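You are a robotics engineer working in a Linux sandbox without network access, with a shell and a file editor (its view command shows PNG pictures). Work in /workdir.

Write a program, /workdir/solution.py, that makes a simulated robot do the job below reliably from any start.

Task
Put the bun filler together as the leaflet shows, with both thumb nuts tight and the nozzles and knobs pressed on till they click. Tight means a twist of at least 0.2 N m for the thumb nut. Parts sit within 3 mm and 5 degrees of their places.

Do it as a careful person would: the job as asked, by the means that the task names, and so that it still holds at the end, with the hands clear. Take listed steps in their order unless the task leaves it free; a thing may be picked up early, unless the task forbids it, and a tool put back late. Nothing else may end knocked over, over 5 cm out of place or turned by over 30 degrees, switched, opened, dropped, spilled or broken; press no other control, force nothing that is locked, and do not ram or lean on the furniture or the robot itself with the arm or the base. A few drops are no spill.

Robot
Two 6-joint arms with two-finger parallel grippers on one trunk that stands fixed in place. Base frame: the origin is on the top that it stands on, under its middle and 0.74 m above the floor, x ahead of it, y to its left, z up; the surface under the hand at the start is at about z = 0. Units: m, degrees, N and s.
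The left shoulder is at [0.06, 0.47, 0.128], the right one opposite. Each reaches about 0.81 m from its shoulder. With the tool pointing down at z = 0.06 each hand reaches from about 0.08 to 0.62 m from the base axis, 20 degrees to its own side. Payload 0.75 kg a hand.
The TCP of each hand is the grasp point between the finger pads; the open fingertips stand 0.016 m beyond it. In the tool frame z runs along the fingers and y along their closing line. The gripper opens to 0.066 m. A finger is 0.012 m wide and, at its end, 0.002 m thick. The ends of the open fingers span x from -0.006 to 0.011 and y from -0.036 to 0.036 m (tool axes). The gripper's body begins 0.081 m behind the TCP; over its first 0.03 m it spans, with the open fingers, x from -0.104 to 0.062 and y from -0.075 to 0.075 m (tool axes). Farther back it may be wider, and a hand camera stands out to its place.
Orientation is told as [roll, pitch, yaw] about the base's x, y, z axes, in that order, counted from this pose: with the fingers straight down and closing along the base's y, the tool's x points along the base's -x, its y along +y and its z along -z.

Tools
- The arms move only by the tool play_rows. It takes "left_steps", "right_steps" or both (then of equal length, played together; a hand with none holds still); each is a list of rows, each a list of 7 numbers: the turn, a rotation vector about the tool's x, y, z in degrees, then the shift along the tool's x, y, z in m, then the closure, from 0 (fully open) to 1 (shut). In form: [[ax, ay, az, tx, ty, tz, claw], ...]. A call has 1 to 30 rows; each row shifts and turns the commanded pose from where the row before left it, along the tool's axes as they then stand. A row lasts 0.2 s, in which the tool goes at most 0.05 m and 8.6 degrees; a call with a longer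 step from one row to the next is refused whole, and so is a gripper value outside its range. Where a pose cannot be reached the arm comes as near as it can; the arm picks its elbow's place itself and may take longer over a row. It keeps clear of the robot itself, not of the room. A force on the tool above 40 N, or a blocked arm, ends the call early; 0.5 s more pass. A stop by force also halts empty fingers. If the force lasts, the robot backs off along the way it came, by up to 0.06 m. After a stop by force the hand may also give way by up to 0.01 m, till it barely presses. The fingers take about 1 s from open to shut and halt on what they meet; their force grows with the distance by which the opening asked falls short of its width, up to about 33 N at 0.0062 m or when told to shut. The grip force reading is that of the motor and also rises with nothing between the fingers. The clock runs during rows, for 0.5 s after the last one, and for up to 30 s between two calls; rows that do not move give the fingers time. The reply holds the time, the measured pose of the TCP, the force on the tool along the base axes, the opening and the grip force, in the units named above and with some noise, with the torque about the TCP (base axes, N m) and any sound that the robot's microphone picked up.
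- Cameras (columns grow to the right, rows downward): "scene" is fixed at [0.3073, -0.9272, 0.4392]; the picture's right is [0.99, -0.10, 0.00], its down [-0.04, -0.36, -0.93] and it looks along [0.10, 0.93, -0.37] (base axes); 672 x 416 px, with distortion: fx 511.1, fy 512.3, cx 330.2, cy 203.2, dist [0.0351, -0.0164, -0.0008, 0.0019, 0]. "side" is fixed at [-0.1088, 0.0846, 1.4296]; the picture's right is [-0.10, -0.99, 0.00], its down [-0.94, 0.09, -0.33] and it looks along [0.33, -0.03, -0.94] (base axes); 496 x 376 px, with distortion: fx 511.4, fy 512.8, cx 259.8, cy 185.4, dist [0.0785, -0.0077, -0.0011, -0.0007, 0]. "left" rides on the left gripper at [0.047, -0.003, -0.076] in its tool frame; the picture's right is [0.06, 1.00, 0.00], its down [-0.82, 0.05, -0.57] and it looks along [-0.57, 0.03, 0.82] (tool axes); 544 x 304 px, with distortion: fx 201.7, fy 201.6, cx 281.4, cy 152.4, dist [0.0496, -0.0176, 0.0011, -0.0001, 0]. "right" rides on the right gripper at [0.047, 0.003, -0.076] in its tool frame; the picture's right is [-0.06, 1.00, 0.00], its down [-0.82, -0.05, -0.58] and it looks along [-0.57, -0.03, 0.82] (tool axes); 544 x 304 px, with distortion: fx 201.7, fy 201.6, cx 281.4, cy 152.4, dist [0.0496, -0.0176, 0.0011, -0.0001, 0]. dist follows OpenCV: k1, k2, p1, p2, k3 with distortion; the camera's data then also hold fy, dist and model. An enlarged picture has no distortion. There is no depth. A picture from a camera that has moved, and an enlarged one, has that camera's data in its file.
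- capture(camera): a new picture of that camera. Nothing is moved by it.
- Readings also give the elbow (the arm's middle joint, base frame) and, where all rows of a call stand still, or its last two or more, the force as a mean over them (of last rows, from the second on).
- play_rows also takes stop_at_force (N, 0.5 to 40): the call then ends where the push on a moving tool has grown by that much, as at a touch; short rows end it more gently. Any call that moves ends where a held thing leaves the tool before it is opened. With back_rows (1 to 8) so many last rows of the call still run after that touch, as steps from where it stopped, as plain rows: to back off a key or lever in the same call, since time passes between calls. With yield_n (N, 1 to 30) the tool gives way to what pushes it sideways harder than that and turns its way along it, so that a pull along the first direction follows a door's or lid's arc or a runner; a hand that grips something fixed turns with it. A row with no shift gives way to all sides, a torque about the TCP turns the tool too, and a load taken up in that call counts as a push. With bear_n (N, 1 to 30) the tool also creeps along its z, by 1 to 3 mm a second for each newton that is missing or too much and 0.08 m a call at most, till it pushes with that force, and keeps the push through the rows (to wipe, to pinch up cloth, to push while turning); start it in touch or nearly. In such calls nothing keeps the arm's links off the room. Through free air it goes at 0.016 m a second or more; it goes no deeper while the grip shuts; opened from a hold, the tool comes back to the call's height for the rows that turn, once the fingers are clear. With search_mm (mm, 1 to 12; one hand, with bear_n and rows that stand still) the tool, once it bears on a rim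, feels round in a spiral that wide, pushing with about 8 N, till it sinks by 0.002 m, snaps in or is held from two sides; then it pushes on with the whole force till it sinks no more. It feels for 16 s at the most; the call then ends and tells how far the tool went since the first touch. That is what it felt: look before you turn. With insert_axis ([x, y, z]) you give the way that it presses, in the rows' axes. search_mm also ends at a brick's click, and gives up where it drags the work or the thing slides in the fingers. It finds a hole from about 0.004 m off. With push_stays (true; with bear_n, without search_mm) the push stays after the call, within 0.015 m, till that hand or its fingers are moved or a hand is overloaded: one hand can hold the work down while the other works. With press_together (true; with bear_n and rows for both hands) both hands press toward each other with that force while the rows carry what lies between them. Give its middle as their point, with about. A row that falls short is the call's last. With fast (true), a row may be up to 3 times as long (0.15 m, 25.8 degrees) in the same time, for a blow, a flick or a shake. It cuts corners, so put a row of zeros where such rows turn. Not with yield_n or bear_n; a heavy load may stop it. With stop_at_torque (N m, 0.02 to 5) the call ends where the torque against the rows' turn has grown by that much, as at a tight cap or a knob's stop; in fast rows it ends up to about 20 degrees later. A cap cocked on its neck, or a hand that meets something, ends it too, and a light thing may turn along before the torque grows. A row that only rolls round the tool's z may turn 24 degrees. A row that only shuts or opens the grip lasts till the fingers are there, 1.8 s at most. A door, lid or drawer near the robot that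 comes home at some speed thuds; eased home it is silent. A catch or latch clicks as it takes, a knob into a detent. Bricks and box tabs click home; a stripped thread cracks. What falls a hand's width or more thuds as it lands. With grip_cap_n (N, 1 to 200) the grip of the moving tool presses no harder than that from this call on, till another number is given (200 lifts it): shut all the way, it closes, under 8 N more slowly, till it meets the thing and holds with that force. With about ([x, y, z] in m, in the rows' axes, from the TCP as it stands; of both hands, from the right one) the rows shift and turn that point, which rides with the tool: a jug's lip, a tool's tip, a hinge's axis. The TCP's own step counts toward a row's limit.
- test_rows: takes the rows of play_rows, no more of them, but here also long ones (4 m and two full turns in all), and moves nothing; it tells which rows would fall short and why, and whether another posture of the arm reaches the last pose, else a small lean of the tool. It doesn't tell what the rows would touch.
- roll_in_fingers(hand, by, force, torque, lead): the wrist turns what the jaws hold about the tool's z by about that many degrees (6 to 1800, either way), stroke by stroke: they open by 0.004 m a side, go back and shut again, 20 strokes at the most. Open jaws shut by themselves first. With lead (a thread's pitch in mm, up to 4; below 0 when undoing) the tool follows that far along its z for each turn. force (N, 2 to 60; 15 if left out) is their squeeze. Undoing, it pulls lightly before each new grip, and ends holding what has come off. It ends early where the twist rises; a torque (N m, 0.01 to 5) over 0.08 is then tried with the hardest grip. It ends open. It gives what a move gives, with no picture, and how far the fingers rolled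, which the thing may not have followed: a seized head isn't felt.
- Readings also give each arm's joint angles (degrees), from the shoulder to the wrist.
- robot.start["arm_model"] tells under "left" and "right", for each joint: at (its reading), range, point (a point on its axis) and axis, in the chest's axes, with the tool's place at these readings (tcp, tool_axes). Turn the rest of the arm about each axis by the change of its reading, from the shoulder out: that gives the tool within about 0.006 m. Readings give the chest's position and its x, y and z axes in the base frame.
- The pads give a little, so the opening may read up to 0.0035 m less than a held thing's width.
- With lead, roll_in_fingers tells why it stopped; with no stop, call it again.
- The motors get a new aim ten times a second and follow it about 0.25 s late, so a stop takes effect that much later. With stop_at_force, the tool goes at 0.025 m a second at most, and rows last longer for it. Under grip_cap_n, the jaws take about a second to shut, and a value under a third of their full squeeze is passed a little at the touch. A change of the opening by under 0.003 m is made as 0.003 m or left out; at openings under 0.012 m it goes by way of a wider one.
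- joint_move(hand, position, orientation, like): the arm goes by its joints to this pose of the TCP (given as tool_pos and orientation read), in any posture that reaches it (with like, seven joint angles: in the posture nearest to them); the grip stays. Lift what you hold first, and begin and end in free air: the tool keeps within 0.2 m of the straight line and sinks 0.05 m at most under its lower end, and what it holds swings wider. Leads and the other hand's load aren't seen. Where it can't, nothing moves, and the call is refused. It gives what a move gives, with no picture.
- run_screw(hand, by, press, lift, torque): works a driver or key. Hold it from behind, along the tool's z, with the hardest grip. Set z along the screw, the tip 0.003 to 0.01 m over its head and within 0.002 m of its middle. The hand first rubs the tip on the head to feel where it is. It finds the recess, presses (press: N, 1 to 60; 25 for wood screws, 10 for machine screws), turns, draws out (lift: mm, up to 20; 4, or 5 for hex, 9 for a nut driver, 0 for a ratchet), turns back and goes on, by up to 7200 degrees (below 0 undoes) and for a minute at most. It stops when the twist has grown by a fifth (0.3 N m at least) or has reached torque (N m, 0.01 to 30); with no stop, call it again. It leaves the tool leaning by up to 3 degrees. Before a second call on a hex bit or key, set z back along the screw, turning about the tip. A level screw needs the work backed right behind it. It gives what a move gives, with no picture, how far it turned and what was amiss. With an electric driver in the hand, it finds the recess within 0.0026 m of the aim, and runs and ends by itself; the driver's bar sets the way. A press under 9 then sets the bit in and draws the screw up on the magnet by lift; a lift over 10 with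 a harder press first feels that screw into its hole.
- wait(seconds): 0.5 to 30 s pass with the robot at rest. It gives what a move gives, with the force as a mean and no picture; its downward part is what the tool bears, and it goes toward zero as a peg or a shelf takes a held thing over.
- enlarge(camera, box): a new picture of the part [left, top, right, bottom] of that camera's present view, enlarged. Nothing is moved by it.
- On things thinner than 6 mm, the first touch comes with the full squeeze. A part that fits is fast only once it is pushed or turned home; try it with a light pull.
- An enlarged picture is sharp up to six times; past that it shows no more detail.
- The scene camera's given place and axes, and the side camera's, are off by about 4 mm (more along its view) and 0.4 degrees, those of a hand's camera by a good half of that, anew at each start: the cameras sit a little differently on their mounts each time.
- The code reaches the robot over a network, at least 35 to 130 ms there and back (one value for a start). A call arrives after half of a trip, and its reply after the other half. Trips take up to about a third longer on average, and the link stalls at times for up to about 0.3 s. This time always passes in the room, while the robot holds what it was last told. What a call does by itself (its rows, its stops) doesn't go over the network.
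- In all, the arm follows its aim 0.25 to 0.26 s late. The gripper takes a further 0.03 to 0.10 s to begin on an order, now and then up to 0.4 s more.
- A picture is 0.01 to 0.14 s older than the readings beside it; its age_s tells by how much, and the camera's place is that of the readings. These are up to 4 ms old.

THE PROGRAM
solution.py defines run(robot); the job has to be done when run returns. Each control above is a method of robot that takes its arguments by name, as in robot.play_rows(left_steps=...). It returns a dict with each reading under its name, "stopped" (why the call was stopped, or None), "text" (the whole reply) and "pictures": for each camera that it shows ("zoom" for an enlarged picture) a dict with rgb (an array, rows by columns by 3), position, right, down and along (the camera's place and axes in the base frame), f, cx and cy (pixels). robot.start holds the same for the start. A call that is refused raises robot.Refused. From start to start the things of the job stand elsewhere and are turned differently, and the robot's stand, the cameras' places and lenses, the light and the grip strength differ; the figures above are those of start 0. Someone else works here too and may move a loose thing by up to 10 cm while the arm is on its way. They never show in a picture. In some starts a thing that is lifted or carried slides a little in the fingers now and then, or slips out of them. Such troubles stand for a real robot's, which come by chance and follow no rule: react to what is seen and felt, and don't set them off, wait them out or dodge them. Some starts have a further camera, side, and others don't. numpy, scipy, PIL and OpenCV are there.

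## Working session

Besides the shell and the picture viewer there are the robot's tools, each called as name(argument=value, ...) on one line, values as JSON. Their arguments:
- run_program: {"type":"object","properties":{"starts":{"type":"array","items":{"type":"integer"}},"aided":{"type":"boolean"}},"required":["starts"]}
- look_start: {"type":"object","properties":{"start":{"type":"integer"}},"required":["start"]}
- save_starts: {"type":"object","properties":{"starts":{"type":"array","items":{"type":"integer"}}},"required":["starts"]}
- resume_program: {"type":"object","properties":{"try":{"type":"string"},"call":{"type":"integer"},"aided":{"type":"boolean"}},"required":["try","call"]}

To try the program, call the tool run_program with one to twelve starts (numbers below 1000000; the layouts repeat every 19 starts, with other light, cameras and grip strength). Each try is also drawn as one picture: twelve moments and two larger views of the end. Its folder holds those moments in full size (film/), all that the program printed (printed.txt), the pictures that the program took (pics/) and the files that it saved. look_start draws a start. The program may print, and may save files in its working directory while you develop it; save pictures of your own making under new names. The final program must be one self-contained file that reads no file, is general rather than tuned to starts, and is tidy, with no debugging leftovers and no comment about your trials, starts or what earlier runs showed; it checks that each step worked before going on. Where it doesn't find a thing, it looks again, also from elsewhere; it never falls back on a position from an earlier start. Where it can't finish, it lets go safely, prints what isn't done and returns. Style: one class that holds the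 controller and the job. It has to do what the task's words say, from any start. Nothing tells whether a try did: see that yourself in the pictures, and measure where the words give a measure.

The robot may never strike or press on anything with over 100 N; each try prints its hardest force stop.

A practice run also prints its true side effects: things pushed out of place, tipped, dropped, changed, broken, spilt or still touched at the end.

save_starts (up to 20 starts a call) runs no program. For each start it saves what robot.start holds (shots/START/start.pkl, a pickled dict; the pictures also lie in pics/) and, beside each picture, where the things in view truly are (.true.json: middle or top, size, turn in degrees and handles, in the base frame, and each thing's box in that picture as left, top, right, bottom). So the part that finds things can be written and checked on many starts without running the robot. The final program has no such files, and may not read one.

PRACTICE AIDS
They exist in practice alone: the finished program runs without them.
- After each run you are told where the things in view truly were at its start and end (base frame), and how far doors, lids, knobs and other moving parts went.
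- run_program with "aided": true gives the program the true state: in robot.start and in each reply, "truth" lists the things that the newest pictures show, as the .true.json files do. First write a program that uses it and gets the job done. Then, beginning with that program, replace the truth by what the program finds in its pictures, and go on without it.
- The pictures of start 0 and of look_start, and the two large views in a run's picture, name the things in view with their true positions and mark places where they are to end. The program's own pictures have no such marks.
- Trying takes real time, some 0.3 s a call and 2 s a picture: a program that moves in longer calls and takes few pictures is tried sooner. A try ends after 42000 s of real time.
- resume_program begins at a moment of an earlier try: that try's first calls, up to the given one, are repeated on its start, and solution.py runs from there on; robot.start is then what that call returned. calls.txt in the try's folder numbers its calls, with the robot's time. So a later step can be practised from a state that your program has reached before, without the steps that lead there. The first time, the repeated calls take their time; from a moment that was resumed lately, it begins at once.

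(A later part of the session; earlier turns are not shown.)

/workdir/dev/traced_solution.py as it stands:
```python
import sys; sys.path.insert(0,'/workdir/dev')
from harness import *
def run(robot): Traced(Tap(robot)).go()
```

```bash
cd /workdir; cp dev/traced_solution.py solution.py
```

```text
(no output)
```

run_program(starts=[43,25,26,46,28,30,34,37], aided=true)

```text
start 43: the program ran to its end; ended at 1705 s after 1133 calls; force stops 0; side effects: none; picture: runs/051_start43/film.png
truly, at the start (base frame, m): filler base middle [0.38, -0.033, 0.076], turned -94.0 degrees; inlet valve middle [0.154, 0.005, 0.011], turned -145.0 degrees; outlet valve middle [0.378, 0.269, 0.011], turned 176.0 degrees; pump barrel middle [0.268, 0.364, 0.035], turned -159.0 degrees; piston middle [0.48, -0.294, 0.044], turned 78.0 degrees; rod guide middle [0.497, -0.156, 0.008], turned 106.0 degrees; inlet valve middle [0.186, 0.052, 0.011], turned 104.0 degrees; outlet valve middle [0.256, 0.091, 0.011], turned 81.0 degrees; pump barrel middle [0.354, 0.196, 0.035], turned -122.0 degrees; piston middle [0.402, -0.389, 0.044], turned 156.0 degrees; rod guide middle [0.495, -0.418, 0.008], turned 90.0 degrees; clamp plate middle [0.142, 0.208, 0.005], turned -124.0 degrees; push bar middle [0.412, 0.349, 0.007], turned 78.0 degrees; hopper lid middle [0.617, 0.266, 0.018], turned 71.0 degrees; thumb nut middle [0.304, -0.37, 0.011], turned -21.0 degrees; nozzle middle [0.251, -0.194, 0.018], turned 25.0 degrees
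truly, at the end (base frame, m): filler base middle [0.38, -0.033, 0.076], turned -94.0 degrees; inlet valve middle [0.396, -0.067, 0.047], turned 151.0 degrees; outlet valve middle [0.336, -0.117, 0.047], turned 113.0 degrees; pump barrel middle [0.396, -0.066, 0.071], turned 137.0 degrees; piston middle [0.391, -0.121, 0.108], turned 102.0 degrees; rod guide middle [0.395, -0.067, 0.108], turned 132.0 degrees; inlet valve middle [0.392, -0.121, 0.047], turned 70.0 degrees; outlet valve middle [0.339, -0.063, 0.048], turned 63.0 degrees; pump barrel middle [0.391, -0.12, 0.071], turned 170.0 degrees; piston middle [0.395, -0.067, 0.108], turned -160.0 degrees; rod guide middle [0.391, -0.121, 0.108], turned 132.0 degrees; clamp plate middle [0.394, -0.094, 0.048], turned -94.0 degrees; push bar middle [0.394, -0.094, 0.135], turned 86.0 degrees; hopper lid middle [0.392, 0.079, 0.161], turned 37.0 degrees; thumb nut middle [0.388, -0.179, 0.063], turned 27.0 degrees; nozzle middle [0.339, -0.063, 0.07], turned -67.0 degrees

start 25: the program ran to its end; ended at 1674 s after 1170 calls; force stops 0; side effects: none; picture: runs/051_start25/film.png
truly, at the start (base frame, m): filler base middle [0.408, 0.063, 0.076], turned -88.0 degrees; inlet valve middle [0.308, 0.159, 0.011], turned -166.0 degrees; outlet valve middle [0.25, 0.097, 0.011], turned -103.0 degrees; pump barrel middle [0.691, 0.32, 0.035], turned 154.0 degrees; piston middle [0.457, -0.249, 0.044], turned 101.0 degrees; rod guide middle [0.3, -0.029, 0.008], turned -100.0 degrees; inlet valve middle [0.234, 0.179, 0.011], turned -164.0 degrees; outlet valve middle [0.504, 0.077, 0.011], turned 103.0 degrees; pump barrel middle [0.421, 0.28, 0.035], turned -68.0 degrees; piston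 middle [0.105, -0.104, 0.044], turned -47.0 degrees; rod guide middle [0.4, -0.232, 0.008], turned 102.0 degrees; clamp plate middle [0.27, 0.414, 0.005], turned 67.0 degrees; push bar middle [0.528, 0.296, 0.007], turned -172.0 degrees; hopper lid middle [0.477, 0.406, 0.018], turned -153.0 degrees; thumb nut middle [0.254, -0.143, 0.011], turned -67.0 degrees; nozzle middle [0.584, -0.258, 0.018], turned 155.0 degrees
truly, at the end (base frame, m): filler base middle [0.408, 0.063, 0.076], turned -88.0 degrees; inlet valve middle [0.428, -0.022, 0.047], turned 147.0 degrees; pump barrel middle [0.428, -0.023, 0.071], turned 96.0 degrees; piston middle [0.428, -0.023, 0.108], turned 126.0 degrees; rod guide middle [0.426, 0.031, 0.108], turned -94.0 degrees; pump barrel middle [0.427, 0.031, 0.071], turned -63.0 degrees; piston middle [0.426, 0.031, 0.108], turned 36.0 degrees; rod guide middle [0.427, -0.023, 0.108], turned 123.0 degrees; clamp plate middle [0.427, 0.005, 0.048], turned -88.0 degrees; push bar middle [0.426, 0.004, 0.135], turned 92.0 degrees; hopper lid middle [0.409, 0.176, 0.161], turned 179.0 degrees; thumb nut middle [0.431, -0.081, 0.063], turned -73.0 degrees; nozzle middle [0.373, -0.025, 0.071], turned 22.0 degrees; thumb nut middle [0.424, 0.089, 0.063], turned -120.0 degrees; nozzle middle [0.37, 0.029, 0.07], turned -73.0 degrees; piston knob middle [0.425, 0.032, 0.152], turned 135.0 degrees
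Setback: the inlet valve is not where it was

start 26: the program ran to its end; ended at 1781 s after 1235 calls; force stops 0; side effects: none; picture: runs/051_start26/film.png
truly, at the start (base frame, m): filler base middle [0.366, -0.009, 0.076], turned -87.0 degrees; inlet valve middle [0.485, 0.109, 0.011], turned 51.0 degrees; outlet valve middle [0.494, 0.154, 0.011], turned 61.0 degrees; pump barrel middle [0.164, 0.005, 0.035], turned -72.0 degrees; piston middle [0.256, -0.175, 0.044], turned -114.0 degrees; rod guide middle [0.477, -0.404, 0.008], turned -159.0 degrees; inlet valve middle [0.327, -0.221, 0.011], turned 8.0 degrees; outlet valve middle [0.155, 0.123, 0.011], turned 133.0 degrees; pump barrel middle [0.452, 0.427, 0.035], turned 97.0 degrees; piston middle [0.211, -0.233, 0.044], turned -167.0 degrees; rod guide middle [0.304, -0.363, 0.008], turned -134.0 degrees; clamp plate middle [0.217, 0.28, 0.005], turned 22.0 degrees; push bar middle [0.39, 0.257, 0.007], turned 146.0 degrees; hopper lid middle [0.548, 0.313, 0.018], turned -38.0 degrees; thumb nut middle [0.124, -0.258, 0.011], turned -112.0 degrees; nozzle middle [0.138, -0.161, 0.018], turned 142.0 degrees
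truly, at the end (base frame, m): filler base middle [0.366, -0.009, 0.076], turned -87.0 degrees; inlet valve middle [0.388, -0.095, 0.047], turned -21.0 degrees; outlet valve middle [0.332, -0.098, 0.048], turned -16.0 degrees; pump barrel middle [0.385, -0.042, 0.071], turned -99.0 degrees; piston middle [0.387, -0.095, 0.108], turned -123.0 degrees; rod guide middle [0.385, -0.042, 0.108], turned -125.0 degrees; inlet valve middle [0.385, -0.041, 0.047], turned 11.0 degrees; outlet valve middle [0.329, -0.044, 0.047], turned 152.0 degrees; pump barrel middle [0.387, -0.095, 0.071], turned 8.0 degrees; piston middle [0.385, -0.042, 0.108], turned 176.0 degrees; rod guide middle [0.387, -0.095, 0.108], turned -116.0 degrees; clamp plate middle [0.387, -0.069, 0.048], turned 93.0 degrees; push bar middle [0.386, -0.068, 0.135], turned 93.0 degrees; hopper lid middle [0.366, 0.103, 0.161], turned -80.0 degrees; thumb nut middle [0.382, 0.017, 0.063], turned -107.0 degrees; nozzle middle [0.332, -0.098, 0.07], turned -51.0 degrees
Setback: the clamp plate is not between the fingers

start 46: the program ran to its end; ended at 1613 s after 1172 calls; force stops 0; side effects: none; picture: runs/051_start46/film.png
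truly, at the start (base frame, m): filler base middle [0.379, -0.04, 0.076], turned -89.0 degrees; inlet valve middle [0.492, 0.069, 0.011], turned -17.0 degrees; outlet valve middle [0.201, -0.121, 0.011], turned 171.0 degrees; pump barrel middle [0.512, 0.365, 0.035], turned -136.0 degrees; piston middle [0.483, -0.286, 0.044], turned 58.0 degrees; rod guide middle [0.251, -0.056, 0.008], turned -27.0 degrees; inlet valve middle [0.322, 0.217, 0.011], turned 60.0 degrees; outlet valve middle [0.254, 0.054, 0.011], turned 158.0 degrees; pump barrel middle [0.367, 0.378, 0.035], turned 77.0 degrees; piston middle [0.62, -0.378, 0.044], turned -43.0 degrees; rod guide middle [0.12, -0.156, 0.008], turned -126.0 degrees; clamp plate middle [0.192, 0.289, 0.005], turned 67.0 degrees; push bar middle [0.442, 0.217, 0.007], turned 128.0 degrees; hopper lid middle [0.606, 0.205, 0.018], turned -113.0 degrees; thumb nut middle [0.297, -0.459, 0.011], turned 20.0 degrees; nozzle middle [0.401, -0.272, 0.018], turned -41.0 degrees
truly, at the end (base frame, m): filler base middle [0.379, -0.04, 0.076], turned -89.0 degrees; pump barrel middle [0.397, -0.126, 0.071], turned 46.0 degrees; piston middle [0.396, -0.073, 0.108], turned 76.0 degrees; rod guide middle [0.397, -0.126, 0.108], turned -41.0 degrees; inlet valve middle [0.397, -0.073, 0.047], turned -29.0 degrees; pump barrel middle [0.397, -0.073, 0.071], turned -9.0 degrees; piston middle [0.397, -0.126, 0.108], turned -12.0 degrees; rod guide middle [0.397, -0.073, 0.108], turned -154.0 degrees; clamp plate middle [0.397, -0.1, 0.048], turned 90.0 degrees; push bar middle [0.397, -0.1, 0.135], turned 90.0 degrees; hopper lid middle [0.382, 0.072, 0.161], turned -127.0 degrees; thumb nut middle [0.398, -0.185, 0.063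], turned 84.0 degrees; nozzle middle [0.341, -0.074, 0.07], turned -147.0 degrees; thumb nut middle [0.396, -0.015, 0.063], turned -102.0 degrees; nozzle middle [0.34, -0.129, 0.071], turned -132.0 degrees; piston knob middle [0.397, -0.126, 0.152], turned -76.0 degrees
Setback: the outlet valve is not where it was
Setback: the barrel is not between the fingers

start 28: the program ran to its end; ended at 1582 s after 1162 calls; force stops 0; side effects: none; picture: runs/051_start28/film.png
truly, at the start (base frame, m): filler base middle [0.394, 0.083, 0.076], turned -89.0 degrees; inlet valve middle [0.236, 0.073, 0.011], turned -97.0 degrees; outlet valve middle [0.293, -0.221, 0.011], turned 155.0 degrees; pump barrel middle [0.286, 0.32, 0.035], turned 15.0 degrees; piston middle [0.243, -0.022, 0.044], turned 33.0 degrees; rod guide middle [0.494, -0.162, 0.008], turned -110.0 degrees; inlet valve middle [0.506, 0.233, 0.011], turned -97.0 degrees; outlet valve middle [0.285, 0.054, 0.011], turned -119.0 degrees; pump barrel middle [0.341, 0.411, 0.035], turned 154.0 degrees; piston middle [0.219, -0.329, 0.044], turned -70.0 degrees; rod guide middle [0.259, -0.115, 0.008], turned -126.0 degrees; clamp plate middle [0.137, 0.224, 0.005], turned 44.0 degrees; push bar middle [0.415, 0.371, 0.007], turned -86.0 degrees; hopper lid middle [0.578, 0.336, 0.018], turned -72.0 degrees; thumb nut middle [0.188, -0.253, 0.011], turned -76.0 degrees; nozzle middle [0.447, -0.275, 0.018], turned -109.0 degrees
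truly, at the end (base frame, m): filler base middle [0.394, 0.083, 0.076], turned -89.0 degrees; inlet valve middle [0.412, 0.051, 0.047], turned -80.0 degrees; outlet valve middle [0.357, -0.004, 0.047], turned 143.0 degrees; pump barrel middle [0.413, -0.003, 0.071], turned -31.0 degrees; piston middle [0.412, 0.05, 0.108], turned 57.0 degrees; rod guide middle [0.413, -0.002, 0.108], turned -92.0 degrees; inlet valve middle [0.413, -0.003, 0.047], turned -51.0 degrees; outlet valve middle [0.356, 0.049, 0.047], turned -117.0 degrees; pump barrel middle [0.412, 0.05, 0.071], turned 119.0 degrees; piston middle [0.413, -0.003, 0.108], turned -9.0 degrees; rod guide middle [0.412, 0.051, 0.108], turned -93.0 degrees; clamp plate middle [0.413, 0.024, 0.048], turned 91.0 degrees; push bar middle [0.412, 0.024, 0.135], turned -89.0 degrees; hopper lid middle [0.398, 0.195, 0.161], turned -101.0 degrees; thumb nut middle [0.411, 0.108, 0.063], turned 83.0 degrees; nozzle middle [0.356, 0.05, 0.07], turned 14.0 degrees
Setback: the outlet valve is not where it was

start 30: the program ran to its end; ended at 1578 s after 1151 calls; force stops 0; side effects: none; picture: runs/051_start30/film.png
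truly, at the start (base frame, m): filler base middle [0.348, 0.02, 0.076], turned -90.0 degrees; inlet valve middle [0.192, 0.071, 0.011], turned 22.0 degrees; outlet valve middle [0.11, 0.016, 0.011], turned 6.0 degrees; pump barrel middle [0.308, 0.264, 0.035], turned -34.0 degrees; piston middle [0.392, -0.257, 0.044], turned -138.0 degrees; rod guide middle [0.419, -0.362, 0.008], turned 1.0 degrees; inlet valve middle [0.24, -0.031, 0.011], turned -48.0 degrees; outlet valve middle [0.451, -0.151, 0.011], turned 55.0 degrees; pump barrel middle [0.403, 0.383, 0.035], turned 115.0 degrees; piston middle [0.149, -0.307, 0.044], turned 67.0 degrees; rod guide middle [0.148, -0.153, 0.008], turned -108.0 degrees; clamp plate middle [0.227, 0.271, 0.005], turned -93.0 degrees; push bar middle [0.122, 0.152, 0.007], turned 84.0 degrees; hopper lid middle [0.532, 0.273, 0.018], turned -11.0 degrees; thumb nut middle [0.26, -0.222, 0.011], turned 135.0 degrees; nozzle middle [0.456, 0.07, 0.018], turned -87.0 degrees
truly, at the end (base frame, m): filler base middle [0.347, 0.02, 0.076], turned -90.0 degrees; inlet valve middle [0.365, -0.068, 0.047], turned 7.0 degrees; outlet valve middle [0.309, -0.067, 0.047], turned 95.0 degrees; pump barrel middle [0.366, -0.013, 0.071], turned -47.0 degrees; piston middle [0.366, -0.013, 0.108], turned -109.0 degrees; rod guide middle [0.365, -0.066, 0.108], turned 45.0 degrees; inlet valve middle [0.365, -0.013, 0.047], turned -46.0 degrees; pump barrel middle [0.365, -0.066, 0.071], turned 164.0 degrees; piston middle [0.365, -0.066, 0.108], turned 115.0 degrees; rod guide middle [0.366, -0.013, 0.108], turned -124.0 degrees; clamp plate middle [0.365, -0.041, 0.048], turned -90.0 degrees; push bar middle [0.366, -0.04, 0.135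], turned 89.0 degrees; hopper lid middle [0.354, 0.132, 0.161], turned -37.0 degrees; thumb nut middle [0.365, 0.045, 0.063], turned 175.0 degrees; nozzle middle [0.309, -0.068, 0.07], turned 51.0 degrees; thumb nut middle [0.365, -0.125, 0.063], turned 48.0 degrees
Setback: the barrel is not between the fingers

start 34: the program ran to its end; ended at 1546 s after 1079 calls; force stops 0; side effects: none; picture: runs/051_start34/film.png
truly, at the start (base frame, m): filler base middle [0.397, -0.03, 0.076], turned -90.0 degrees; inlet valve middle [0.213, -0.082, 0.011], turned -26.0 degrees; outlet valve middle [0.256, -0.064, 0.011], turned 71.0 degrees; pump barrel middle [0.256, 0.113, 0.035], turned -77.0 degrees; piston middle [0.244, -0.181, 0.044], turned 4.0 degrees; rod guide middle [0.521, -0.413, 0.008], turned -122.0 degrees; inlet valve middle [0.325, -0.354, 0.011], turned -81.0 degrees; outlet valve middle [0.258, 0.01, 0.011], turned 113.0 degrees; pump barrel middle [0.494, 0.199, 0.035], turned -130.0 degrees; piston middle [0.28, -0.243, 0.044], turned 5.0 degrees; rod guide middle [0.137, -0.088, 0.008], turned 172.0 degrees; clamp plate middle [0.307, 0.347, 0.005], turned 21.0 degrees; push bar middle [0.346, 0.202, 0.007], turned 169.0 degrees; hopper lid middle [0.518, 0.35, 0.018], turned -103.0 degrees; thumb nut middle [0.278, -0.123, 0.011], turned 0.0 degrees; nozzle middle [0.263, -0.406, 0.018], turned 82.0 degrees
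truly, at the end (base frame, m): filler base middle [0.397, -0.03, 0.076], turned -90.0 degrees; inlet valve middle [0.415, -0.063, 0.047], turned -57.0 degrees; outlet valve middle [0.359, -0.063, 0.047], turned 56.0 degrees; pump barrel middle [0.415, -0.063, 0.071], turned -105.0 degrees; piston middle [0.415, -0.117, 0.108], turned -13.0 degrees; rod guide middle [0.414, -0.118, 0.108], turned -78.0 degrees; inlet valve middle [0.415, -0.117, 0.047], turned -66.0 degrees; outlet valve middle [0.359, -0.118, 0.047], turned 98.0 degrees; pump barrel middle [0.414, -0.117, 0.071], turned 161.0 degrees; piston middle [0.414, -0.063, 0.108], turned 11.0 degrees; rod guide middle [0.415, -0.063, 0.108], turned 159.0 degrees; clamp plate middle [0.415, -0.091, 0.048], turned -91.0 degrees; push bar middle [0.414, -0.091, 0.135], turned 90.0 degrees; hopper lid middle [0.404, 0.081, 0.161], turned -133.0 degrees; thumb nut middle [0.415, -0.175, 0.063], turned 37.0 degrees; nozzle middle [0.359, -0.064, 0.07], turned -150.0 degrees

start 37: the program ran to its end; ended at 1794 s after 1276 calls; force stops 0; side effects: none; picture: runs/051_start37/film.png
truly, at the start (base frame, m): filler base middle [0.392, -0.021, 0.076], turned -89.0 degrees; inlet valve middle [0.101, -0.012, 0.011], turned 78.0 degrees; outlet valve middle [0.292, 0.041, 0.011], turned 119.0 degrees; pump barrel middle [0.248, -0.02, 0.035], turned -179.0 degrees; piston middle [0.186, -0.328, 0.044], turned -178.0 degrees; rod guide middle [0.132, -0.291, 0.008], turned -9.0 degrees; inlet valve middle [0.145, -0.062, 0.011], turned -94.0 degrees; outlet valve middle [0.289, 0.156, 0.011], turned 4.0 degrees; pump barrel middle [0.342, 0.307, 0.035], turned -101.0 degrees;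 piston middle [0.427, -0.258, 0.044], turned -48.0 degrees; rod guide middle [0.205, -0.251, 0.008], turned 23.0 degrees; clamp plate middle [0.141, 0.117, 0.005], turned -17.0 degrees; push bar middle [0.461, 0.235, 0.007], turned 17.0 degrees; hopper lid middle [0.634, 0.25, 0.018], turned -87.0 degrees; thumb nut middle [0.282, -0.135, 0.011], turned -162.0 degrees; nozzle middle [0.529, -0.398, 0.018], turned -73.0 degrees
truly, at the end (base frame, m): filler base middle [0.391, -0.021, 0.076], turned -89.0 degrees; inlet valve middle [0.411, -0.107, 0.047], turned 95.0 degrees; outlet valve middle [0.354, -0.054, 0.047], turned 104.0 degrees; pump barrel middle [0.409, -0.055, 0.071], turned 151.0 degrees; piston middle [0.41, -0.107, 0.108], turned 143.0 degrees; rod guide middle [0.41, -0.107, 0.108], turned -39.0 degrees; inlet valve middle [0.409, -0.054, 0.047], turned -124.0 degrees; outlet valve middle [0.354, -0.109, 0.047], turned -28.0 degrees; pump barrel middle [0.41, -0.107, 0.071], turned -164.0 degrees; piston middle [0.409, -0.055, 0.108], turned -33.0 degrees; rod guide middle [0.408, -0.055, 0.108], turned 22.0 degrees; clamp plate middle [0.41, -0.082, 0.048], turned -89.0 degrees; push bar middle [0.409, -0.081, 0.135], turned -89.0 degrees; hopper lid middle [0.395, 0.092, 0.161], turned -118.0 degrees; thumb nut middle [0.411, -0.166, 0.063], turned -155.0 degrees; nozzle middle [0.355, -0.109, 0.071], turned -97.0 degrees
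Setback: the right hand cannot turn freely
```

```bash
cd /workdir; cp dev/core.py solution.py; for s in 43 25 26 46; do echo "=== $s"; ./sm 051 $s | cut -c1-420; done
```

```text
=== 43
[70 108s] base [386.06 -32.02 0. -0. -0. -93.43] leaflet [544.84 -65.21 0. 0. 0. 0.02]
 292s] MISSING []
292s 0 inlet: <right 0/0 3.8> press(16,False) =[0.3 0. 1.4 -0.1 0.5 0.]  [-5. -0. 0.] tilt 2
336s 1 inlet: <right 5/5 3.9> press(16,False) =[-0.2 -0.1 0.5 0.6 -0.6 -0.]  [-6. -0. 0.] tilt 2
381s 2 outlet: <left 15/15 6.0> press(16,False) =[-0.2 -0.4 1.4 -0.1 -0.3 -0.]  [-6. 0. 1.] tilt 3
417s 3 outlet: <1s> <right 0/0 3.7> press(16,False) =[0.2 0.4 0.2 -0.2 -0. -0.]  [-5. 1. 0.] tilt 2
488s 4 barrel: <0s> <right 5/5 2.1> press(6,False) =[-0.8 -0.4 -2.2 -0.2 1.2 0.]  [-6. -1. 0.] tilt 0
548s 5 barrel: <0s> <right 5/5 2.0> press(6,False) =[-0.1 0.2 -1. 0.5 0.1 -0.]  [-6. -1. 0.] tilt 0
608s 6 clamp: <0s> <right 5/5 2.5> press(6,False) =[0.8 0.9 0.1 0.5 0.1 -0.1]  [-6. -2. 1.] tilt 0
676s 7 thumb: <right 15/15 3.3> =[-0. -0.3 9.3 -0.4 -1. 0.]   strokesright72tilt-9,-3/e55 screwed(True,38) =[-0.2 -0.6 0.8 -0.4 -1. -0.]  
926s 8 thumb: <right 0/0 2.1> =[-0.1 0.1 9.6 -0.1 0.5 0.]  [-7. 1. 8.] tilt 0 strokesright120tilt0,-0/e90 screwed(True,28) =[0.3 0.3 0.4 -0.7 -0.4 0.]  [-7. -1. 0.] tilt 0
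1121s 9 piston: <right 10/10 2.9> press(16,False) =[-0.1 0.2 1.1 -0.1 0.5 -0.]  [-7. -1. 0.] tilt 0
1185s 10 piston: <right 5/5 2.4> press(16,False) =[-0. 0.2 -0.7 0.2 -0.4 0.]  [-7. 0. 0.] tilt 0
1257s 11 rod: <right 10/10 3.6> press(16,False) =[0.1 0. -1. -0. 0.6 -0.]  [-7. -0. 0.] tilt 0
1295s 12 rod: <right 5/5 3.1> press(16,False) =[-0.3 -0.4 -1.2 0.2 0.5 0.]  [-7. 0. 0.] tilt 0
1332s 13 push: <0s> <right 5/5 2.2> press(6,False) =[0.4 0.9 0.7 -0.2 0.3 0.3]  [-6. -1. 1.] tilt 0
1394s 14 knob: <right 20/20 8.0> *snap* press(28,True) =[-0.1 -0.2 0.2 0.2 0.6 0.]  
1425s 15 knob: <right -10/-10 7.1> *snap* press(28,True) =[-0.2 -0.9 0.4 0.3 -0.3 -0.]  
1455s 16 nozzle: <1s> *snap* press(28,True) =[0.1 0. 0.1 0. 0.2 -0.]  [-6. 0. -0.] tilt 0
1551s 17 nozzle: <0s> <right 5/5 2.1> *snap* press(28,True) =[0.2 -0.2 0.4 -0.2 -0.9 0.]  [-6. 0. -23.] tilt 2
1654s 18 lid: <left 20/20 4.0> press(16,False) =[0.1 -0.3 0.2 -0.4 0.1 0.]  [-6. 1. -0.] tilt 0
[1129 1699s] DONE 19
=== 25
[69 106s] base [410.65 66.17 0. 0. 0. -87.62] leaflet [542.53 36.48 0. 0. 0. 1.]
 238s] MISSING []
238s 0 inlet: <left 10/10 4.5> press(16,False) =[-0.3 0.2 0.9 0.7 0.9 0.]  [-3. -2. 0.] tilt 2
283s 1 inlet: <left 20/20 6.7> !!Setback: the inlet valve is not where it was
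292s 1 inlet: 297s] MISSING [] <left 20/20 6.6> press(16,False) =[0. 0.1 -0.4 0.5 0.1 0.]  [-3. -0. -0.] tilt 0
337s 2 outlet: <left 10/10 5.5> press(16,False) =[-0.2 0.4 0.4 0.3 -0.6 0.]  [-2. -2. 0.] tilt 0
372s 3 outlet: <left 15/15 5.7> stuck4.1] press(16,False) =[0.3 -0.7 -0. 0.2 -0.8 0.]  [-3. 0. 0.] tilt 1
434s 4 barrel: <left 30/30 6.3> press(6,False) =[-0.1 0.3 -1.2 0.4 -0.2 0.]  [-4. -0. -0.] tilt 0
466s 5 barrel: <left 30/30 6.7> ~ press(6,False) =[0.1 -0.2 -0.3 -0.1 -0. 0.]  [-3. -1. -0.] tilt 0
511s 6 clamp: <left 20/20 5.9> press(6,False) =[-0.3 0.4 -0.5 0.5 -0.5 -0.1]  [-3. -1. 1.] tilt 0
569s 7 thumb: <left 5/5 3.9> =[0.2 0. 8.5 -0.5 -0.7 0.]   strokesleft64tilt9,4/e53 screwed(True,50) =[0. -0.2 0.8 -0.8 -0.6 -0.]  
888s 8 thumb: <right 5/5 2.3> =[0.7 0.5 8.6 -1.1 -0. 0.]  [-3. -3. 8.] tilt 0 strokesright120tilt-4,0/e62 screwed(True,35) =[0.8 0.7 0.7 -0.9 0.4 0.]  [-3. -3. 0.] tilt 0
1109s 9 piston: <left 20/20 4.5> press(16,False) =[0.5 0.4 -1.6 0.9 -0.5 -0.]  [-4. -1. 1.] tilt 3
1178s 10 piston: <right 20/20 4.9> press(16,False) =[-0.8 0.3 -0.2 0.6 1.1 -0.]  [-4. -3. 0.] tilt 2
1248s 11 rod: <left 20/20 5.0> press(16,False) =[-0.2 0.4 -0.8 0.6 -0.6 0.]  [-3. -1. 0.] tilt 0
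1289s 12 rod: <right 20/20 5.6> press(16,False) =[-0.1 0. -1.5 0.1 0.6 0.]  [-4. -2. 0.] tilt 0
1329s 13 push: <left 25/25 6.0> stuck21.9] stuck22.3] stuck22.3] press(6,False) =[-0.4 -0.9 1. 1.2 0.1 -0.3]  [-4. -2. 1.] tilt 1
1402s 14 knob: <0s> *snap* press(28,True) =[-0.5 0.5 0.9 0.8 -0.8 0.]  
1464s 15 knob: <right 20/20 6.4> *snap* press(28,True) =[0.4 0.8 -0.4 -0.6 0.8 0.]  [-4. 25. -17.] tilt 1
1500s 16 nozzle: <0s> *snap* press(28,True) =[0.1 0.4 0.4 0.6 -0.6 0.]  [-2. -2. -23.] tilt 0
1567s 17 nozzle: <right 10/10 2.5> *snap* press(28,True) =[0.4 -0.3 1.9 -0.5 -1. 0.]  [-2. -2. 1.] tilt 1
1628s 18 lid: <left 0/0 2.2> press(16,False) =[-1. 0.8 0.6 -0.8 -0.1 0.]  [-2. -1. -1.] tilt 0
[1166 1667s] DONE 19
=== 26
[71 122s] base [361.58 -7.38 0. 0. 0. -86.94] leaflet [551. -24.29 0. 0. 0. 0.4]
 315s] MISSING []
315s 0 inlet: <left 15/15 6.2> press(16,False) =[-0. -0.1 0.3 -0. -0.7 -0.]  [4. -1. 0.] tilt 2
355s 1 inlet: <0s> <right 0/0 3.7> press(16,False) =[-0. 0.2 0.2 0.7 0.2 -0.]  [4. -1. 0.] tilt 0
424s 2 outlet: <left 10/10 4.7> press(16,False) =[-0.2 0.2 0.8 0.1 0.6 -0.]  [5. -1. 0.] tilt 3
462s 3 outlet: <0s> <right 0/0 3.7> press(16,False) =[-0.3 -0.4 0.8 0. 0.1 0.]  [5. -0. 1.] tilt 2
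530s 4 barrel: <right 10/10 2.3> press(6,False) =[-0.4 -0.4 -1.7 -0.7 0.7 0.]  [4. -0. -0.] tilt 0
561s 5 barrel: <0s> <right 5/5 2.0> press(6,False) =[-0.4 0.7 -0.5 0.8 1. 0.]  [4. -2. -0.] tilt 0
623s 6 clamp: <0s> <right 5/5 2.5> STOP[the held thing left the tool; the comman] !!Setback: the clamp plate is not between the fingers
671s 6 clamp: 681s] MISSING [] <right 0/0 4.8> press(6,False) =[0.5 0.5 0.3 0.2 0. 0.2]  [5. -1. 1.] tilt 0
734s 7 thumb: <right 15/15 3.6> stuck14.6] =[0.1 -0.4 8.7 -0.1 -1.3 -0.]  [4. 0. 8.] tilt 0 strokesright72tilt-9,-3/e52 screwed(True,43) =[-0.1 -0.6 0.7 -0.4 -1.3 -0.]  [5. 0. 0.] tilt 0
1021s 8 thumb: <right 15/15 4.0> =[-0.3 -0.4 7.2 -1. -0.6 -0.]   strokesright120tilt0,-0/e86 screwed(True,40) =[-0.1 -0.5 -0.1 -0.6 -0.8 -0.]  
1260s 9 piston: <right 10/10 3.2> press(16,False) =[-0.2 0.1 0.8 0.1 0.4 -0.]  [4. -1. 0.] tilt 0
1316s 10 piston: <right 5/5 2.4> press(16,False) =[-0.3 -0.7 1. -0.4 -0.8 -0.]  [4. 0. 0.] tilt 1
1372s 11 rod: <right 10/10 3.9> press(16,False) =[0.2 0.1 -0.9 0.7 -0.6 -0.]  [4. -1. 0.] tilt 0
1414s 12 rod: <right 5/5 3.1> press(16,False) =[-0.4 0.3 -1.1 0.7 -0.4 0.]  [3. -0. 0.] tilt 0
1451s 13 push: <0s> <right 10/10 2.4> press(6,False) =[0. -0.5 -1.3 -1. 0.6 0.4]  [4. -1. 1.] tilt 0
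1512s 14 knob: <right 10/10 4.3> *snap* press(28,True) =[0.3 0.1 0.7 -0.1 -0.1 -0.]  
1547s 15 knob: <right 5/5 3.1> *snap* press(28,True) =[-0.3 0.3 0.6 -0.6 0.5 -0.]  
1580s 16 nozzle: <0s> <right 5/5 2.1> *snap* press(28,True) =[-0.4 0.1 0.2 0.2 0.9 -0.]  [4. -1. -23.] tilt 3
1644s 17 nozzle: <1s> <0s> <right 5/5 2.0> *snap* press(28,True) =[0. 0.2 -0. 0.4 0.2 -0.]  [4. -1. 0.] tilt 0
1736s 18 lid: <left 5/5 2.2> press(16,False) =[-0.1 1. -0.8 -0.4 -0.4 -0.]  [5. -1. -0.] tilt 0
[1231 1774s] DONE 19
=== 46
[69 104s] base [381.43 -37.81 0. 0. 0. -89.17] leaflet [537.81 -103.54 0. 0. 0. 0.52]
 246s] MISSING []
246s 0 inlet: <1s> press(16,False) =[-0.1 0.2 0.9 0.8 0.6 0.]  [-2. -1. 0.] tilt 1
313s 1 inlet: <right 0/0 3.7> press(16,False) =[-0.3 -0.1 0.8 0.4 0.3 0.]  [-2. -1. 0.] tilt 2
382s 2 outlet: <right 5/5 4.1> !!Setback: the outlet valve is not where it was
390s 2 outlet: 394s] MISSING [] <right 0/0 3.9> press(16,False) =[0. -0.1 0.1 -0.4 -0.2 0.]  [-3. -1. 0.] tilt 2
434s 3 outlet: <right 5/5 4.1> press(16,False) =[-0.2 -0.3 0. -0.7 0.6 0.]  [-3. -1. 0.] tilt 2
468s 4 barrel: <0s> <right 5/5 2.0> press(6,False) =[-0.5 0.5 -0.7 0.5 -0.2 -0.]  [-2. -0. 0.] tilt 0
529s 5 barrel: <0s> STOP[the held thing left the tool; the comman] !!Setback: the barrel is not between the fingers
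548s 5 barrel: 553s] MISSING [] <right 5/5 2.0> press(6,False) =[-0.8 0.1 -0. 0.7 1. 0.]  [-3. 0. 0.] tilt 0
621s 6 clamp: <0s> <right 0/0 2.5> press(6,False) =[0. -0.2 -0.4 0.2 0.2 -0.2]  [-2. -1. 1.] tilt 0
688s 7 thumb: <right 10/10 2.9> stuck16.7] =[0.1 -0.1 7.6 -0.2 -0.9 -0.]   strokesright72tilt-9,-3/e58 screwed(True,45) =[0.1 -0.1 0.2 -0.1 -0.8 -0.]  
955s 8 thumb: <right 0/0 2.1> =[-0.1 0.3 9.2 -0.6 0.6 0.]  [-3. -1. 8.] tilt 0 strokesright120tilt-0,-0/e90 screwed(True,28) =[0.2 0.1 0.6 -0.8 -0.4 0.]  [-2. -1. 0.] tilt 0
1132s 9 piston: <right 10/10 3.1> press(16,False) =[-0.7 0.4 0.9 0.7 1. -0.]  [-2. -2. 0.] tilt 1
1182s 10 piston: <right 10/10 3.0> press(16,False) =[-0.4 0. 0.6 0. -0. 0.]  [-2. -0. 0.] tilt 0
1240s 11 rod: <right 10/10 3.4> press(16,False) =[-0. -0.3 -1.2 -0.7 0.6 0.]  [-3. -1. 0.] tilt 1
1274s 12 rod: <right 5/5 3.1> press(16,False) =[0. 0. 2. -0.8 -0.2 -0.]  [-1. -0. 0.] tilt 0
1308s 13 push: <0s> <right 5/5 2.2> stuck24.4] press(6,False) =[0.1 0.2 0.3 0.1 0.4 0.]  [-3. -2. 1.] tilt 0
1379s 14 knob: <right 10/10 3.8> *snap* press(28,True) =[-0.4 -0.2 0. 0.3 -0.1 0.]  
1413s 15 knob: <right 0/0 3.0> *snap* press(28,True) =[-0.1 0.3 0.5 -0.2 0.7 -0.]  
1441s 16 nozzle: <0s> *snap* press(28,True) =[0. 0.3 0.2 0.4 1.5 -0.]  [-2. -2. 0.] tilt 1
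1512s 17 nozzle: <right 10/10 2.3> *snap* press(28,True) =[-0.6 1.5 -0.9 1.7 2.4 0.]  [-3. -1. -23.] tilt 2
1571s 18 lid: <left 15/15 3.6> press(16,False) =[0.1 -0.3 -0.8 -0.1 0. -0.]  [-3. -1. -0.] tilt 0
[1168 1607s] DONE 19
```

```bash
cd /workdir; for s in 28 30 34 37; do echo "=== $s"; ./sm 051 $s | cut -c1-420; done
```

```text
=== 28
[69 111s] base [386.86 83.89 0. 0. 0. -88.87] leaflet [529.34 40.82 0. 0. 0. -1.55]
 243s] MISSING []
243s 0 inlet: <left 5/5 3.9> press(16,False) =[-0.4 0.2 0.4 0.8 1.3 0.]  [7. 1. 0.] tilt 2
286s 1 inlet: <left 10/10 5.5> press(16,False) =[-0.3 0.3 0.2 1. 0.4 0.]  [7. 1. 0.] tilt 1
323s 2 outlet: <right 15/15 5.3> press(16,False) =[-0. 0.2 -0. 0.5 -0.3 0.]  [7. -0. 0.] tilt 0
357s 3 outlet: <right 5/5 4.0> !!Setback: the outlet valve is not where it was
371s 3 outlet: 375s] MISSING [] press(16,False) =[0. 0.4 0.6 -0.1 1.1 -0.]  [8. 1. 0.] tilt 1
410s 4 barrel: <left 10/10 2.3> ~ press(6,False) =[0.3 0. -0. 0.2 -0. 0.]  [8. -0. -0.] tilt 0
447s 5 barrel: <left 20/20 3.7> ~ press(6,False) =[0.1 0. -0.1 0.1 -0.1 0.]  [6. -0. -0.] tilt 0
482s 6 clamp: <left 15/15 3.9> press(6,False) =[-0.8 0.9 -0.1 0.4 -0.4 0.]  [7. 1. 1.] tilt 0
523s 7 thumb: <0s> <1s> =[-0.3 -0.5 7.8 -0.4 -0.8 -0.]  [7. -0. 8.] tilt 0 strokesleft72tilt9,1/e63 screwed(True,49) =[-0.3 -0.3 0.1 -1.1 -0.6 -0.]  [7. -0. 0.] tilt 0
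830s 8 thumb: <right 5/5 2.2> =[-0. -0.8 7.8 -0.4 -1. -0.]   strokesright120tilt-2,2/e61 screwed(True,34) =[-0.1 -0.2 -0.8 -0.6 -0. -0.]  
1039s 9 piston: <0s> press(16,False) =[0. 0.2 0.1 0.2 -0. -0.]  [6. 0. 0.] tilt 1
1120s 10 piston: <right 20/20 5.0> press(16,False) =[-0.7 0.2 0.1 0.5 0.7 0.]  [7. 1. 0.] tilt 1
1174s 11 rod: <left 20/20 4.9> press(16,False) =[0.2 -0. -0.9 0.5 -0.6 0.]  [6. 1. 0.] tilt 1
1213s 12 rod: <right 20/20 5.5> press(16,False) =[-0.1 0. -0.7 0.3 0.2 0.]  [7. -0. 0.] tilt 0
1253s 13 push: <left 20/20 4.4> press(6,False) =[-0.1 0.2 -0.9 0.5 0.2 -0.3]  [6. 1. 1.] tilt 1
1286s 14 knob: <left 15/15 11.1> *snap* press(28,True) =[-0. 0.2 -0.3 0.6 -1. -0.]  
1317s 15 knob: <left 30/30 11.5> ~ *snap* press(28,True) =[0.1 1.1 0.5 -0.5 -0.1 -0.]  
1350s 16 nozzle: <0s> *snap* press(28,True) =[0.2 0.6 -0.6 1. -0. 0.]  [7. 1. 0.] tilt 1
1445s 17 nozzle: <right 10/10 2.6> *snap* press(28,True) =[-0.8 1.2 -0.6 2.5 1.2 0.]  [7. 1. -23.] tilt 1
1542s 18 lid: <left 5/5 2.2> press(16,False) =[-0.5 0.4 1.3 -0.8 -0.1 0.]  [8. -1. -0.] tilt 0
[1158 1576s] DONE 19
=== 30
[69 104s] base [349.08 20.98 0. -0. -0. -90.05] leaflet [502.81 -24.08 0. 0. 0. 3.56]
 229s] MISSING []
229s 0 inlet: <right 5/5 4.1> press(16,False) =[-0.1 -0. 0.8 -0. 0.6 -0.]  [-1. 0. 0.] tilt 0
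271s 1 inlet: <right 5/5 3.9> press(16,False) =[0.1 0.4 -0.5 0.4 0.6 0.]  [-1. -1. 0.] tilt 0
307s 2 outlet: <right -5/-5 5.0> press(16,False) =[-0. 0.1 0.6 0.2 0.7 0.]  [-1. -0. 0.] tilt 2
343s 3 outlet: <right -5/-5 4.9> press(16,False) =[-0.2 -0. 0.5 0.4 0.7 0.]  [-1. 0. 0.] tilt 0
381s 4 barrel: <left 15/15 2.9> STOP[the held thing left the tool; the comman] !!Setback: the barrel is not between the fingers
398s 4 barrel: 402s] MISSING [] <None> ~ press(6,False) =[0.2 0. -0.6 0.2 -0. -0.]  [-1. 0. -0.] tilt 0
440s 5 barrel: <0s> <right 5/5 2.0> press(6,False) =[-0.5 -0.3 -0.2 0.1 0.6 0.]  [-1. -1. -0.] tilt 0
503s 6 clamp: <left 20/20 5.2> press(6,False) =[0.1 -0.1 1.4 0.3 -0.1 0.2]  [-1. -1. 1.] tilt 0
541s 7 thumb: <right 25/25 7.4> =[0.1 -0.4 8.4 -0.2 -1. -0.]  [-1. 0. 8.] tilt 0 strokesleft64tilt9,4/e53 screwed(True,50) =[-0.2 -0.2 0.8 -0.5 -0.6 -0.]  [-1. 0. 0.] tilt 0
829s 8 thumb: <right 10/10 5.5> =[0. 0.1 9.4 -0.4 0.1 0.]   strokesright120tilt-0,-0/e85 screwed(True,30) =[0.1 -0. 0.7 -0.3 -0.3 -0.]  
1027s 9 piston: <right 15/15 3.8> press(16,False) =[-0.2 0.4 1.7 0.3 0.3 0.]  [-0. -0. 0.] tilt 0
1094s 10 piston: <right 5/5 2.6> press(16,False) =[0.2 -0.3 2.1 -0.4 -0.3 -0.]  [-1. 0. 0.] tilt 2
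1167s 11 rod: <right 15/15 4.2> press(16,False) =[0.1 0.4 -1.7 0.4 1.6 -0.]  [-1. -1. 0.] tilt 0
1201s 12 rod: <right 5/5 3.2> press(16,False) =[0.1 -0.3 -0.8 0.3 0.4 0.]  [-2. -1. 0.] tilt 0
1242s 13 push: <left 25/25 5.7> stuck4.5] press(6,False) =[0.2 0.8 0.6 0.2 -0.1 -1.]  [-0. 0. 1.] tilt 0
1282s 14 knob: <right 15/15 4.7> *snap* press(28,True) =[-0.2 -0.3 0.5 0.8 0.3 0.]  
1317s 15 knob: <right 5/5 3.6> *snap* press(28,True) =[-0.1 -0.8 0.3 0.6 0.7 0.]  
1356s 16 nozzle: <1s> <0s> *snap* press(28,True) =[0.2 0. 0.2 0.1 1.2 -0.]  [-1. -1. -23.] tilt 1
1446s 17 nozzle: <1s> <0s> <right 5/5 2.1> *snap* press(28,True) =[0.2 0.4 -0.2 0.7 1.4 -0.]  [-1. -1. -0.] tilt 1
1531s 18 lid: <left 0/0 2.2> press(16,False) =[-0.1 0.3 -1.4 0.2 -0.4 0.]  [-1. -0. -0.] tilt 0
[1147 1572s] DONE 19
=== 34
[69 105s] base [400.69 -28.52 0. -0. -0. -90.2] leaflet [552.39 -87.83 0. 0. 0. 1.26]
 246s] MISSING []
246s 0 inlet: <right 5/5 3.9> press(16,False) =[-0. 0.1 0.9 0.4 0.2 0.]  [-3. -1. 0.] tilt 2
295s 1 inlet: <right 0/0 3.7> press(16,False) =[-0.3 -0.2 0.8 -0. -0.3 -0.]  [-3. -1. 0.] tilt 1
330s 2 outlet: press(16,False) =[0.2 0.2 0.3 0. 0.5 0.]  [-3. -1. 0.] tilt 1
366s 3 outlet: press(16,False) =[0.8 0.4 0.3 -0.2 -0.5 -0.]  [-3. -1. 0.] tilt 2
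402s 4 barrel: <0s> press(6,False) =[-0.4 0.4 -2.2 0.1 1.1 0.]  [-3. -2. 0.] tilt 0
432s 5 barrel: <right 5/5 2.0> press(6,False) =[-0.3 0. -0.1 0.6 0.4 0.]  [-3. -2. -0.] tilt 0
494s 6 clamp: <0s> <right 5/5 2.6> press(6,False) =[-0. -0.4 0.3 0.6 -0. -0.2]  [-4. -2. 1.] tilt 0
561s 7 thumb: <right 20/20 4.0> =[0.1 -0.2 8.9 -0.3 -1.1 -0.]   strokesright72tilt-9,-3/e48 screwed(True,41) =[0.2 0.2 0.9 0.5 -1.2 0.]  
826s 8 thumb: <right 0/0 2.1> =[-0. 0.2 9.9 -0.1 0.3 0.]  [-3. -0. 8.] tilt 0 strokesright120tilt0,-0/e84 screwed(True,29) =[0.2 -0. 0.6 -0.4 -0.6 -0.]  [-3. -1. 0.] tilt 0
1024s 9 piston: <right 15/15 3.3> press(16,False) =[-0.2 0.3 -0. 0.4 0.5 0.]  [-3. -2. 0.] tilt 2
1086s 10 piston: <right 5/5 2.5> press(16,False) =[-0.3 0.1 -0.1 -0.2 -0.7 0.]  [-3. 0. 0.] tilt 1
1149s 11 rod: <right 15/15 4.0> press(16,False) =[-0. -0.1 -1.3 -0.4 0.4 0.]  [-3. -1. 0.] tilt 0
1186s 12 rod: <right 5/5 3.1> press(16,False) =[0. -0.1 -0.6 1.3 -0.5 0.]  [-3. 0. 0.] tilt 1
1225s 13 push: <0s> <right 10/10 2.6> press(6,False) =[0. 0.2 -0.2 1.7 0.3 -0.4]  [-4. -2. 1.] tilt 0
1284s 14 knob: <right 15/15 7.9> *snap* press(28,True) =[-0.5 -0.4 -0.7 1.1 1. -0.]  
1316s 15 knob: <right 15/15 8.4> *snap* press(28,True) =[-0.1 1.1 0.2 -0.9 0.4 -0.]  
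1349s 16 nozzle: <0s> <right 5/5 2.1> *snap* press(28,True) =[-0.4 0.1 0.4 0.1 1.6 -0.]  [-3. -2. -0.] tilt 1
1410s 17 nozzle: <0s> <right 5/5 2.1> *snap* press(28,True) =[0.1 0.1 0. 0.1 -0.5 0.]  [-3. -2. -23.] tilt 2
1504s 18 lid: <left 10/10 2.6> press(16,False) =[-0.1 0.1 -1. -0.1 -0.4 0.]  [-3. -1. -0.] tilt 0
[1075 1540s] DONE 19
=== 37
[70 110s] base [390.84 -22.99 0. -0. -0. -90.34] leaflet [499.88 -56.14 0. 0. 0. -2.61]
 190s] MISSING []
190s 0 inlet: <right -5/-5 8.0> press(16,False) =[-0.4 -0.2 1.1 0.3 -0.4 -0.]  [2. 3. -0.] tilt 2
272s 1 inlet: <right -5/-5 7.6> press(16,False) =[-0.4 -0.2 1.1 0.4 -0.6 -0.]  [3. 4. -0.] tilt 2
321s 2 outlet: <left 15/15 5.7> press(16,False) =[0.3 0.6 -0.1 -0.4 0.5 0.]  [3. 3. -0.] tilt 1
358s 3 outlet: <0s> <right 0/0 3.7> press(16,False) =[-0.1 0. -0.4 0.3 0.2 0.]  [3. 3. 0.] tilt 2
424s 4 barrel: <left 25/25 5.9> ~ press(6,False) =[-0.6 0. -0.7 0.3 0.6 -0.]  [2. 4. -0.] tilt 0
458s 5 barrel: <0s> <right 5/5 2.0> press(6,False) =[1.1 -0.1 -0.9 0.3 0.4 0.]  [3. 3. -0.] tilt 0
523s 6 clamp: <0s> <right 5/5 2.5> press(6,False) =[0.1 0.2 -1.4 0.3 0.2 0.1]  [1. 2. 1.] tilt 0
596s 7 thumb: <right 15/15 3.9> =[0.1 -0.2 9. -0.1 -1.5 0.]  [-16. -21. 13.] tilt 0[380 623s] PLACED thumb nut [0.1 -0.2 9. -0.1 -1.5 0.] clicked False truth filler base [-16. -21. 13.] tilt 0
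 strokesright72tilt-9,-3/e50 screwed(True,41) =[0.2 0.1 0.6 0.4 -1.2 -0.]  
865s 8 thumb: <right 0/0 2.1> stuck16.5] =[-0.3 -0.6 9.4 -0.5 0.6 -0.]  [3. 4. 8.] tilt 0 strokesright120tilt0,-0/e85 STOP[the arm was blocked (hand on something o] !!Setback: the right hand cannot turn freely
922s 8 thumb: =[-0.4 -0.3 5.4 -1.1 -0.6 -0.]  [4. 4. 7.] tilt 0 strokesright120tilt8,1/e85 screwed(True,48) =[-0.3 -0.3 -0.2 -1.1 -0.4 -0.]  [4. 4. 0.] tilt 0
1165s 9 piston: <right 15/15 3.3> ~ press(16,False) =[0.2 0.2 1. 0.2 0. 0.]  [1. 2. 0.] tilt 0
1220s 10 piston: <right 5/5 2.5> press(16,False) =[-0.6 0.4 0. 0.1 -0.7 0.]  [2. 4. 0.] tilt 0
1284s 11 rod: <right 10/10 4.2> press(16,False) =[0.1 0.1 -2.4 -0.3 1.4 -0.]  [1. 1. 0.] tilt 1
1326s 12 rod: <right 5/5 3.1> press(16,False) =[-0.6 -0.6 -0.9 0.2 0.5 0.]  [2. 3. 0.] tilt 0
1366s 13 push: <0s> <right 10/10 2.4> stuck22.6] press(6,False) =[0. -0.3 0.3 -0.7 -0. 0.2]  [2. 2. 1.] tilt 0
1448s 14 knob: <right 15/15 4.5> *snap* press(28,True) =[0.7 0.4 0. -0.2 0.1 -0.]  [3. -24. -16.] tilt 0
1482s 15 knob: <right 10/10 3.8> *snap* press(28,True) =[-0.3 0.6 1. -0.7 0.4 -0.]  
1520s 16 nozzle: <0s> <1s> *snap* press(28,True) =[-0.2 -0.6 1. -1. 0.8 -0.]  [3. 3. -23.] tilt 1
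1594s 17 nozzle: <0s> <right 5/5 2.1> *snap* press(28,True) =[0.3 -0.5 0.6 -0.8 -0.3 0.]  [4. 1. 1.] tilt 2
1699s 18 lid: <left 20/20 4.1> press(16,False) =[-1.8 2.1 -2.5 -0.7 -1.2 -0.]  [-1. 5. -0.] tilt 0 press(24,False) =[-2.1 1.3 -2.3 -0.3 -0.8 -0.]  [-0. 5. -0.] tilt 0 press(28,False) =[-0.8 2.2 -3.4 -0.1 -1.5 0.]  [-0. 6. -0.] tilt 0
[1272 1787s] DONE 19
```

```bash
cd /workdir; ./lg 051 37 | awk '/STEP 8/{p=1} /STEP 9/{p=0} p' | grep -v "measure_\|placement" | cut -c1-220 | head -70
```

```text
[584 865s] STEP 8 thumb nut
[584 865s] PLAN thumb nut [276. -134. -1.] right 0/0 cost 2.1 to seat 0s
[584 865s] PICK thumb nut right [276. -134. -1.] cost 2.12 slant 0.00 lean 0.00
[587 870s] locate seek q0.56 e202 [3.2 -1.7 -0.2 0. -0.1 0.]
[588 873s] settle True 1 [-0.3 -0.6 2.2]
[589 873s] locate seek q0.54 e197 [0.3 -0.1 0.5 0. -0.1 0.]
[591 876s] settle True 2 [0.5 0.4 -0.3]
[594 878s] hold [4.2 0.3 11.7] axis [1. -0.2] w 26.00
[594 878s] checkpoint pre8
[597 882s] hold [4.7 0. 10.9] axis [0.9 0.3] w 26.00
[598 884s] settle True 1 [0.5 -0.8 -0.5]
[599 885s] stir from [0.1 1.7 16.5] F [-2.7, -4.3, 10.3]
[601 890s] bear 6 [1.4 -0.1 1.] [0.1 1.4 16.5] F [-4.2, -4.6, 10.1] 26.00
[601 890s] SINK False [0.1 1.4 16.5] F [-4.2, -4.6, 10.1]
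[604 891s] hold [4.6 0. 10.8] axis [1.1 0.5] w 26.00
[605 894s] settle True 1 [0. 0.9 -1.]
[607 896s] SINK True [-1.2 -0.2 8.] F [2.2, 2.5, 11.6]
[613 902s] PLACED thumb nut [-0.3 -0.6 9.4 -0.5 0.6 -0.] clicked False truth thumb nut [3. 4. 8.] tilt 0
[613 902s] STROKES right120 tilt0,-0/e85 0s
[616 907s] locate seek q0.55 e199 [0.3 1.8 -0.2 1.3 -2. 0.]
[617 909s] settle True 1 [0.6 0.5 1.9]
[618 909s] locate seek q0.59 e197 [0.3 0.2 0.3 0.1 -1.1 0.]
[619 911s] settle True 1 [-0.6 0.7 1.]
[624 918s] turn 1 [2. 1.1 -2.4] twist -0.14 windup 0.54
[625 919s] STOP stopped in row 6 (right hand): the arm was blocked (hand on something outside); the commanded pose is now the 
[625 919s] PRINT Setback: the right hand cannot turn freely
[628 922s] STEP 8 thumb nut
[632 927s] PLACED thumb nut [-0.4 -0.3 5.4 -1.1 -0.6 -0.] clicked False truth thumb nut [4. 4. 7.] tilt 0
[632 927s] STROKES right120 tilt8,1/e85 1s
[635 933s] locate seek q0.54 e173 [1.3 -0. 1.5 -4.3 -2. 0.]
[636 935s] settle True 1 [1.2 0.1 2.]
[637 935s] locate seek q0.54 e171 [0.9 -0.7 0.4 -3.2 -2.7 0.]
[639 938s] settle True 2 [1.1 1.2 0.5]
[643 943s] turn 1 [0.3 1.2 2.7] twist 0.12 windup 1.06
[649 952s] settle True 1 [0.6 -1. -0.5]
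[652 956s] turn 3 [-0.2 1.4 -1.9] twist 0.16 windup 0.95
[668 980s] turn 7 [0.1 1.3 -4.] twist 0.13 windup 1.16
[692 1005s] turn 13 [1.8 0.7 -4.2] twist 0.07 windup 0.72
[706 1020s] settle True 1 [-0.7 -0.4 2.4]
[715 1029s] settle True 1 [-0.2 0.8 1.2]
[718 1032s] turn 19 [1.5 0.8 0.3] twist 0.02 windup 0.50
[722 1036s] turn 20 [1.7 0.4 -2.2] twist 0.15 windup 0.60
[726 1040s] turn 21 [2.3 0.1 -2.8] twist 0.13 windup 1.19
[742 1056s] turn 25 [1.8 -0.1 -4.2] twist 0.08 windup 0.45
[752 1067s] settle True 1 [-0.5 -0.7 -1.7]
[767 1083s] turn 31 [0.1 1.9 1.9] twist 0.08 windup 0.50
[773 1090s] settle True 1 [0.1 -0.6 -1.]
[776 1093s] turn 33 [1.7 -0.8 -2.] twist 0.16 windup 0.70
[792 1110s] turn 37 [1.6 -0.2 -3.2] twist 0.12 windup 0.71
[802 1120s] settle True 1 [-0.1 0.2 1.]
[817 1136s] turn 43 [1.4 0.5 3.4] twist 0.07 windup 0.57
[823 1143s] settle True 1 [0.2 -0.1 -0.3]
[826 1146s] turn 45 [1.9 0.1 -0.8] twist 0.16 windup 1.20
[830 1150s] turn 46 [2.9 -1.2 -1.7] twist 0.10 windup 0.87
[834 1154s] turn 47 [3. -1.7 -2.8] twist 0.48 windup 2.59
[838 1158s] turn 48 [3. -0.7 -2.9] twist 0.25 windup 1.47
[840 1161s] SCREWED True 48
[844 1165s] PLACED thumb nut [-0.3 -0.3 -0.2 -1.1 -0.4 -0.] clicked False truth thumb nut [4. 4. 0.] tilt 0
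[844 1165s] checkpoint 8
```

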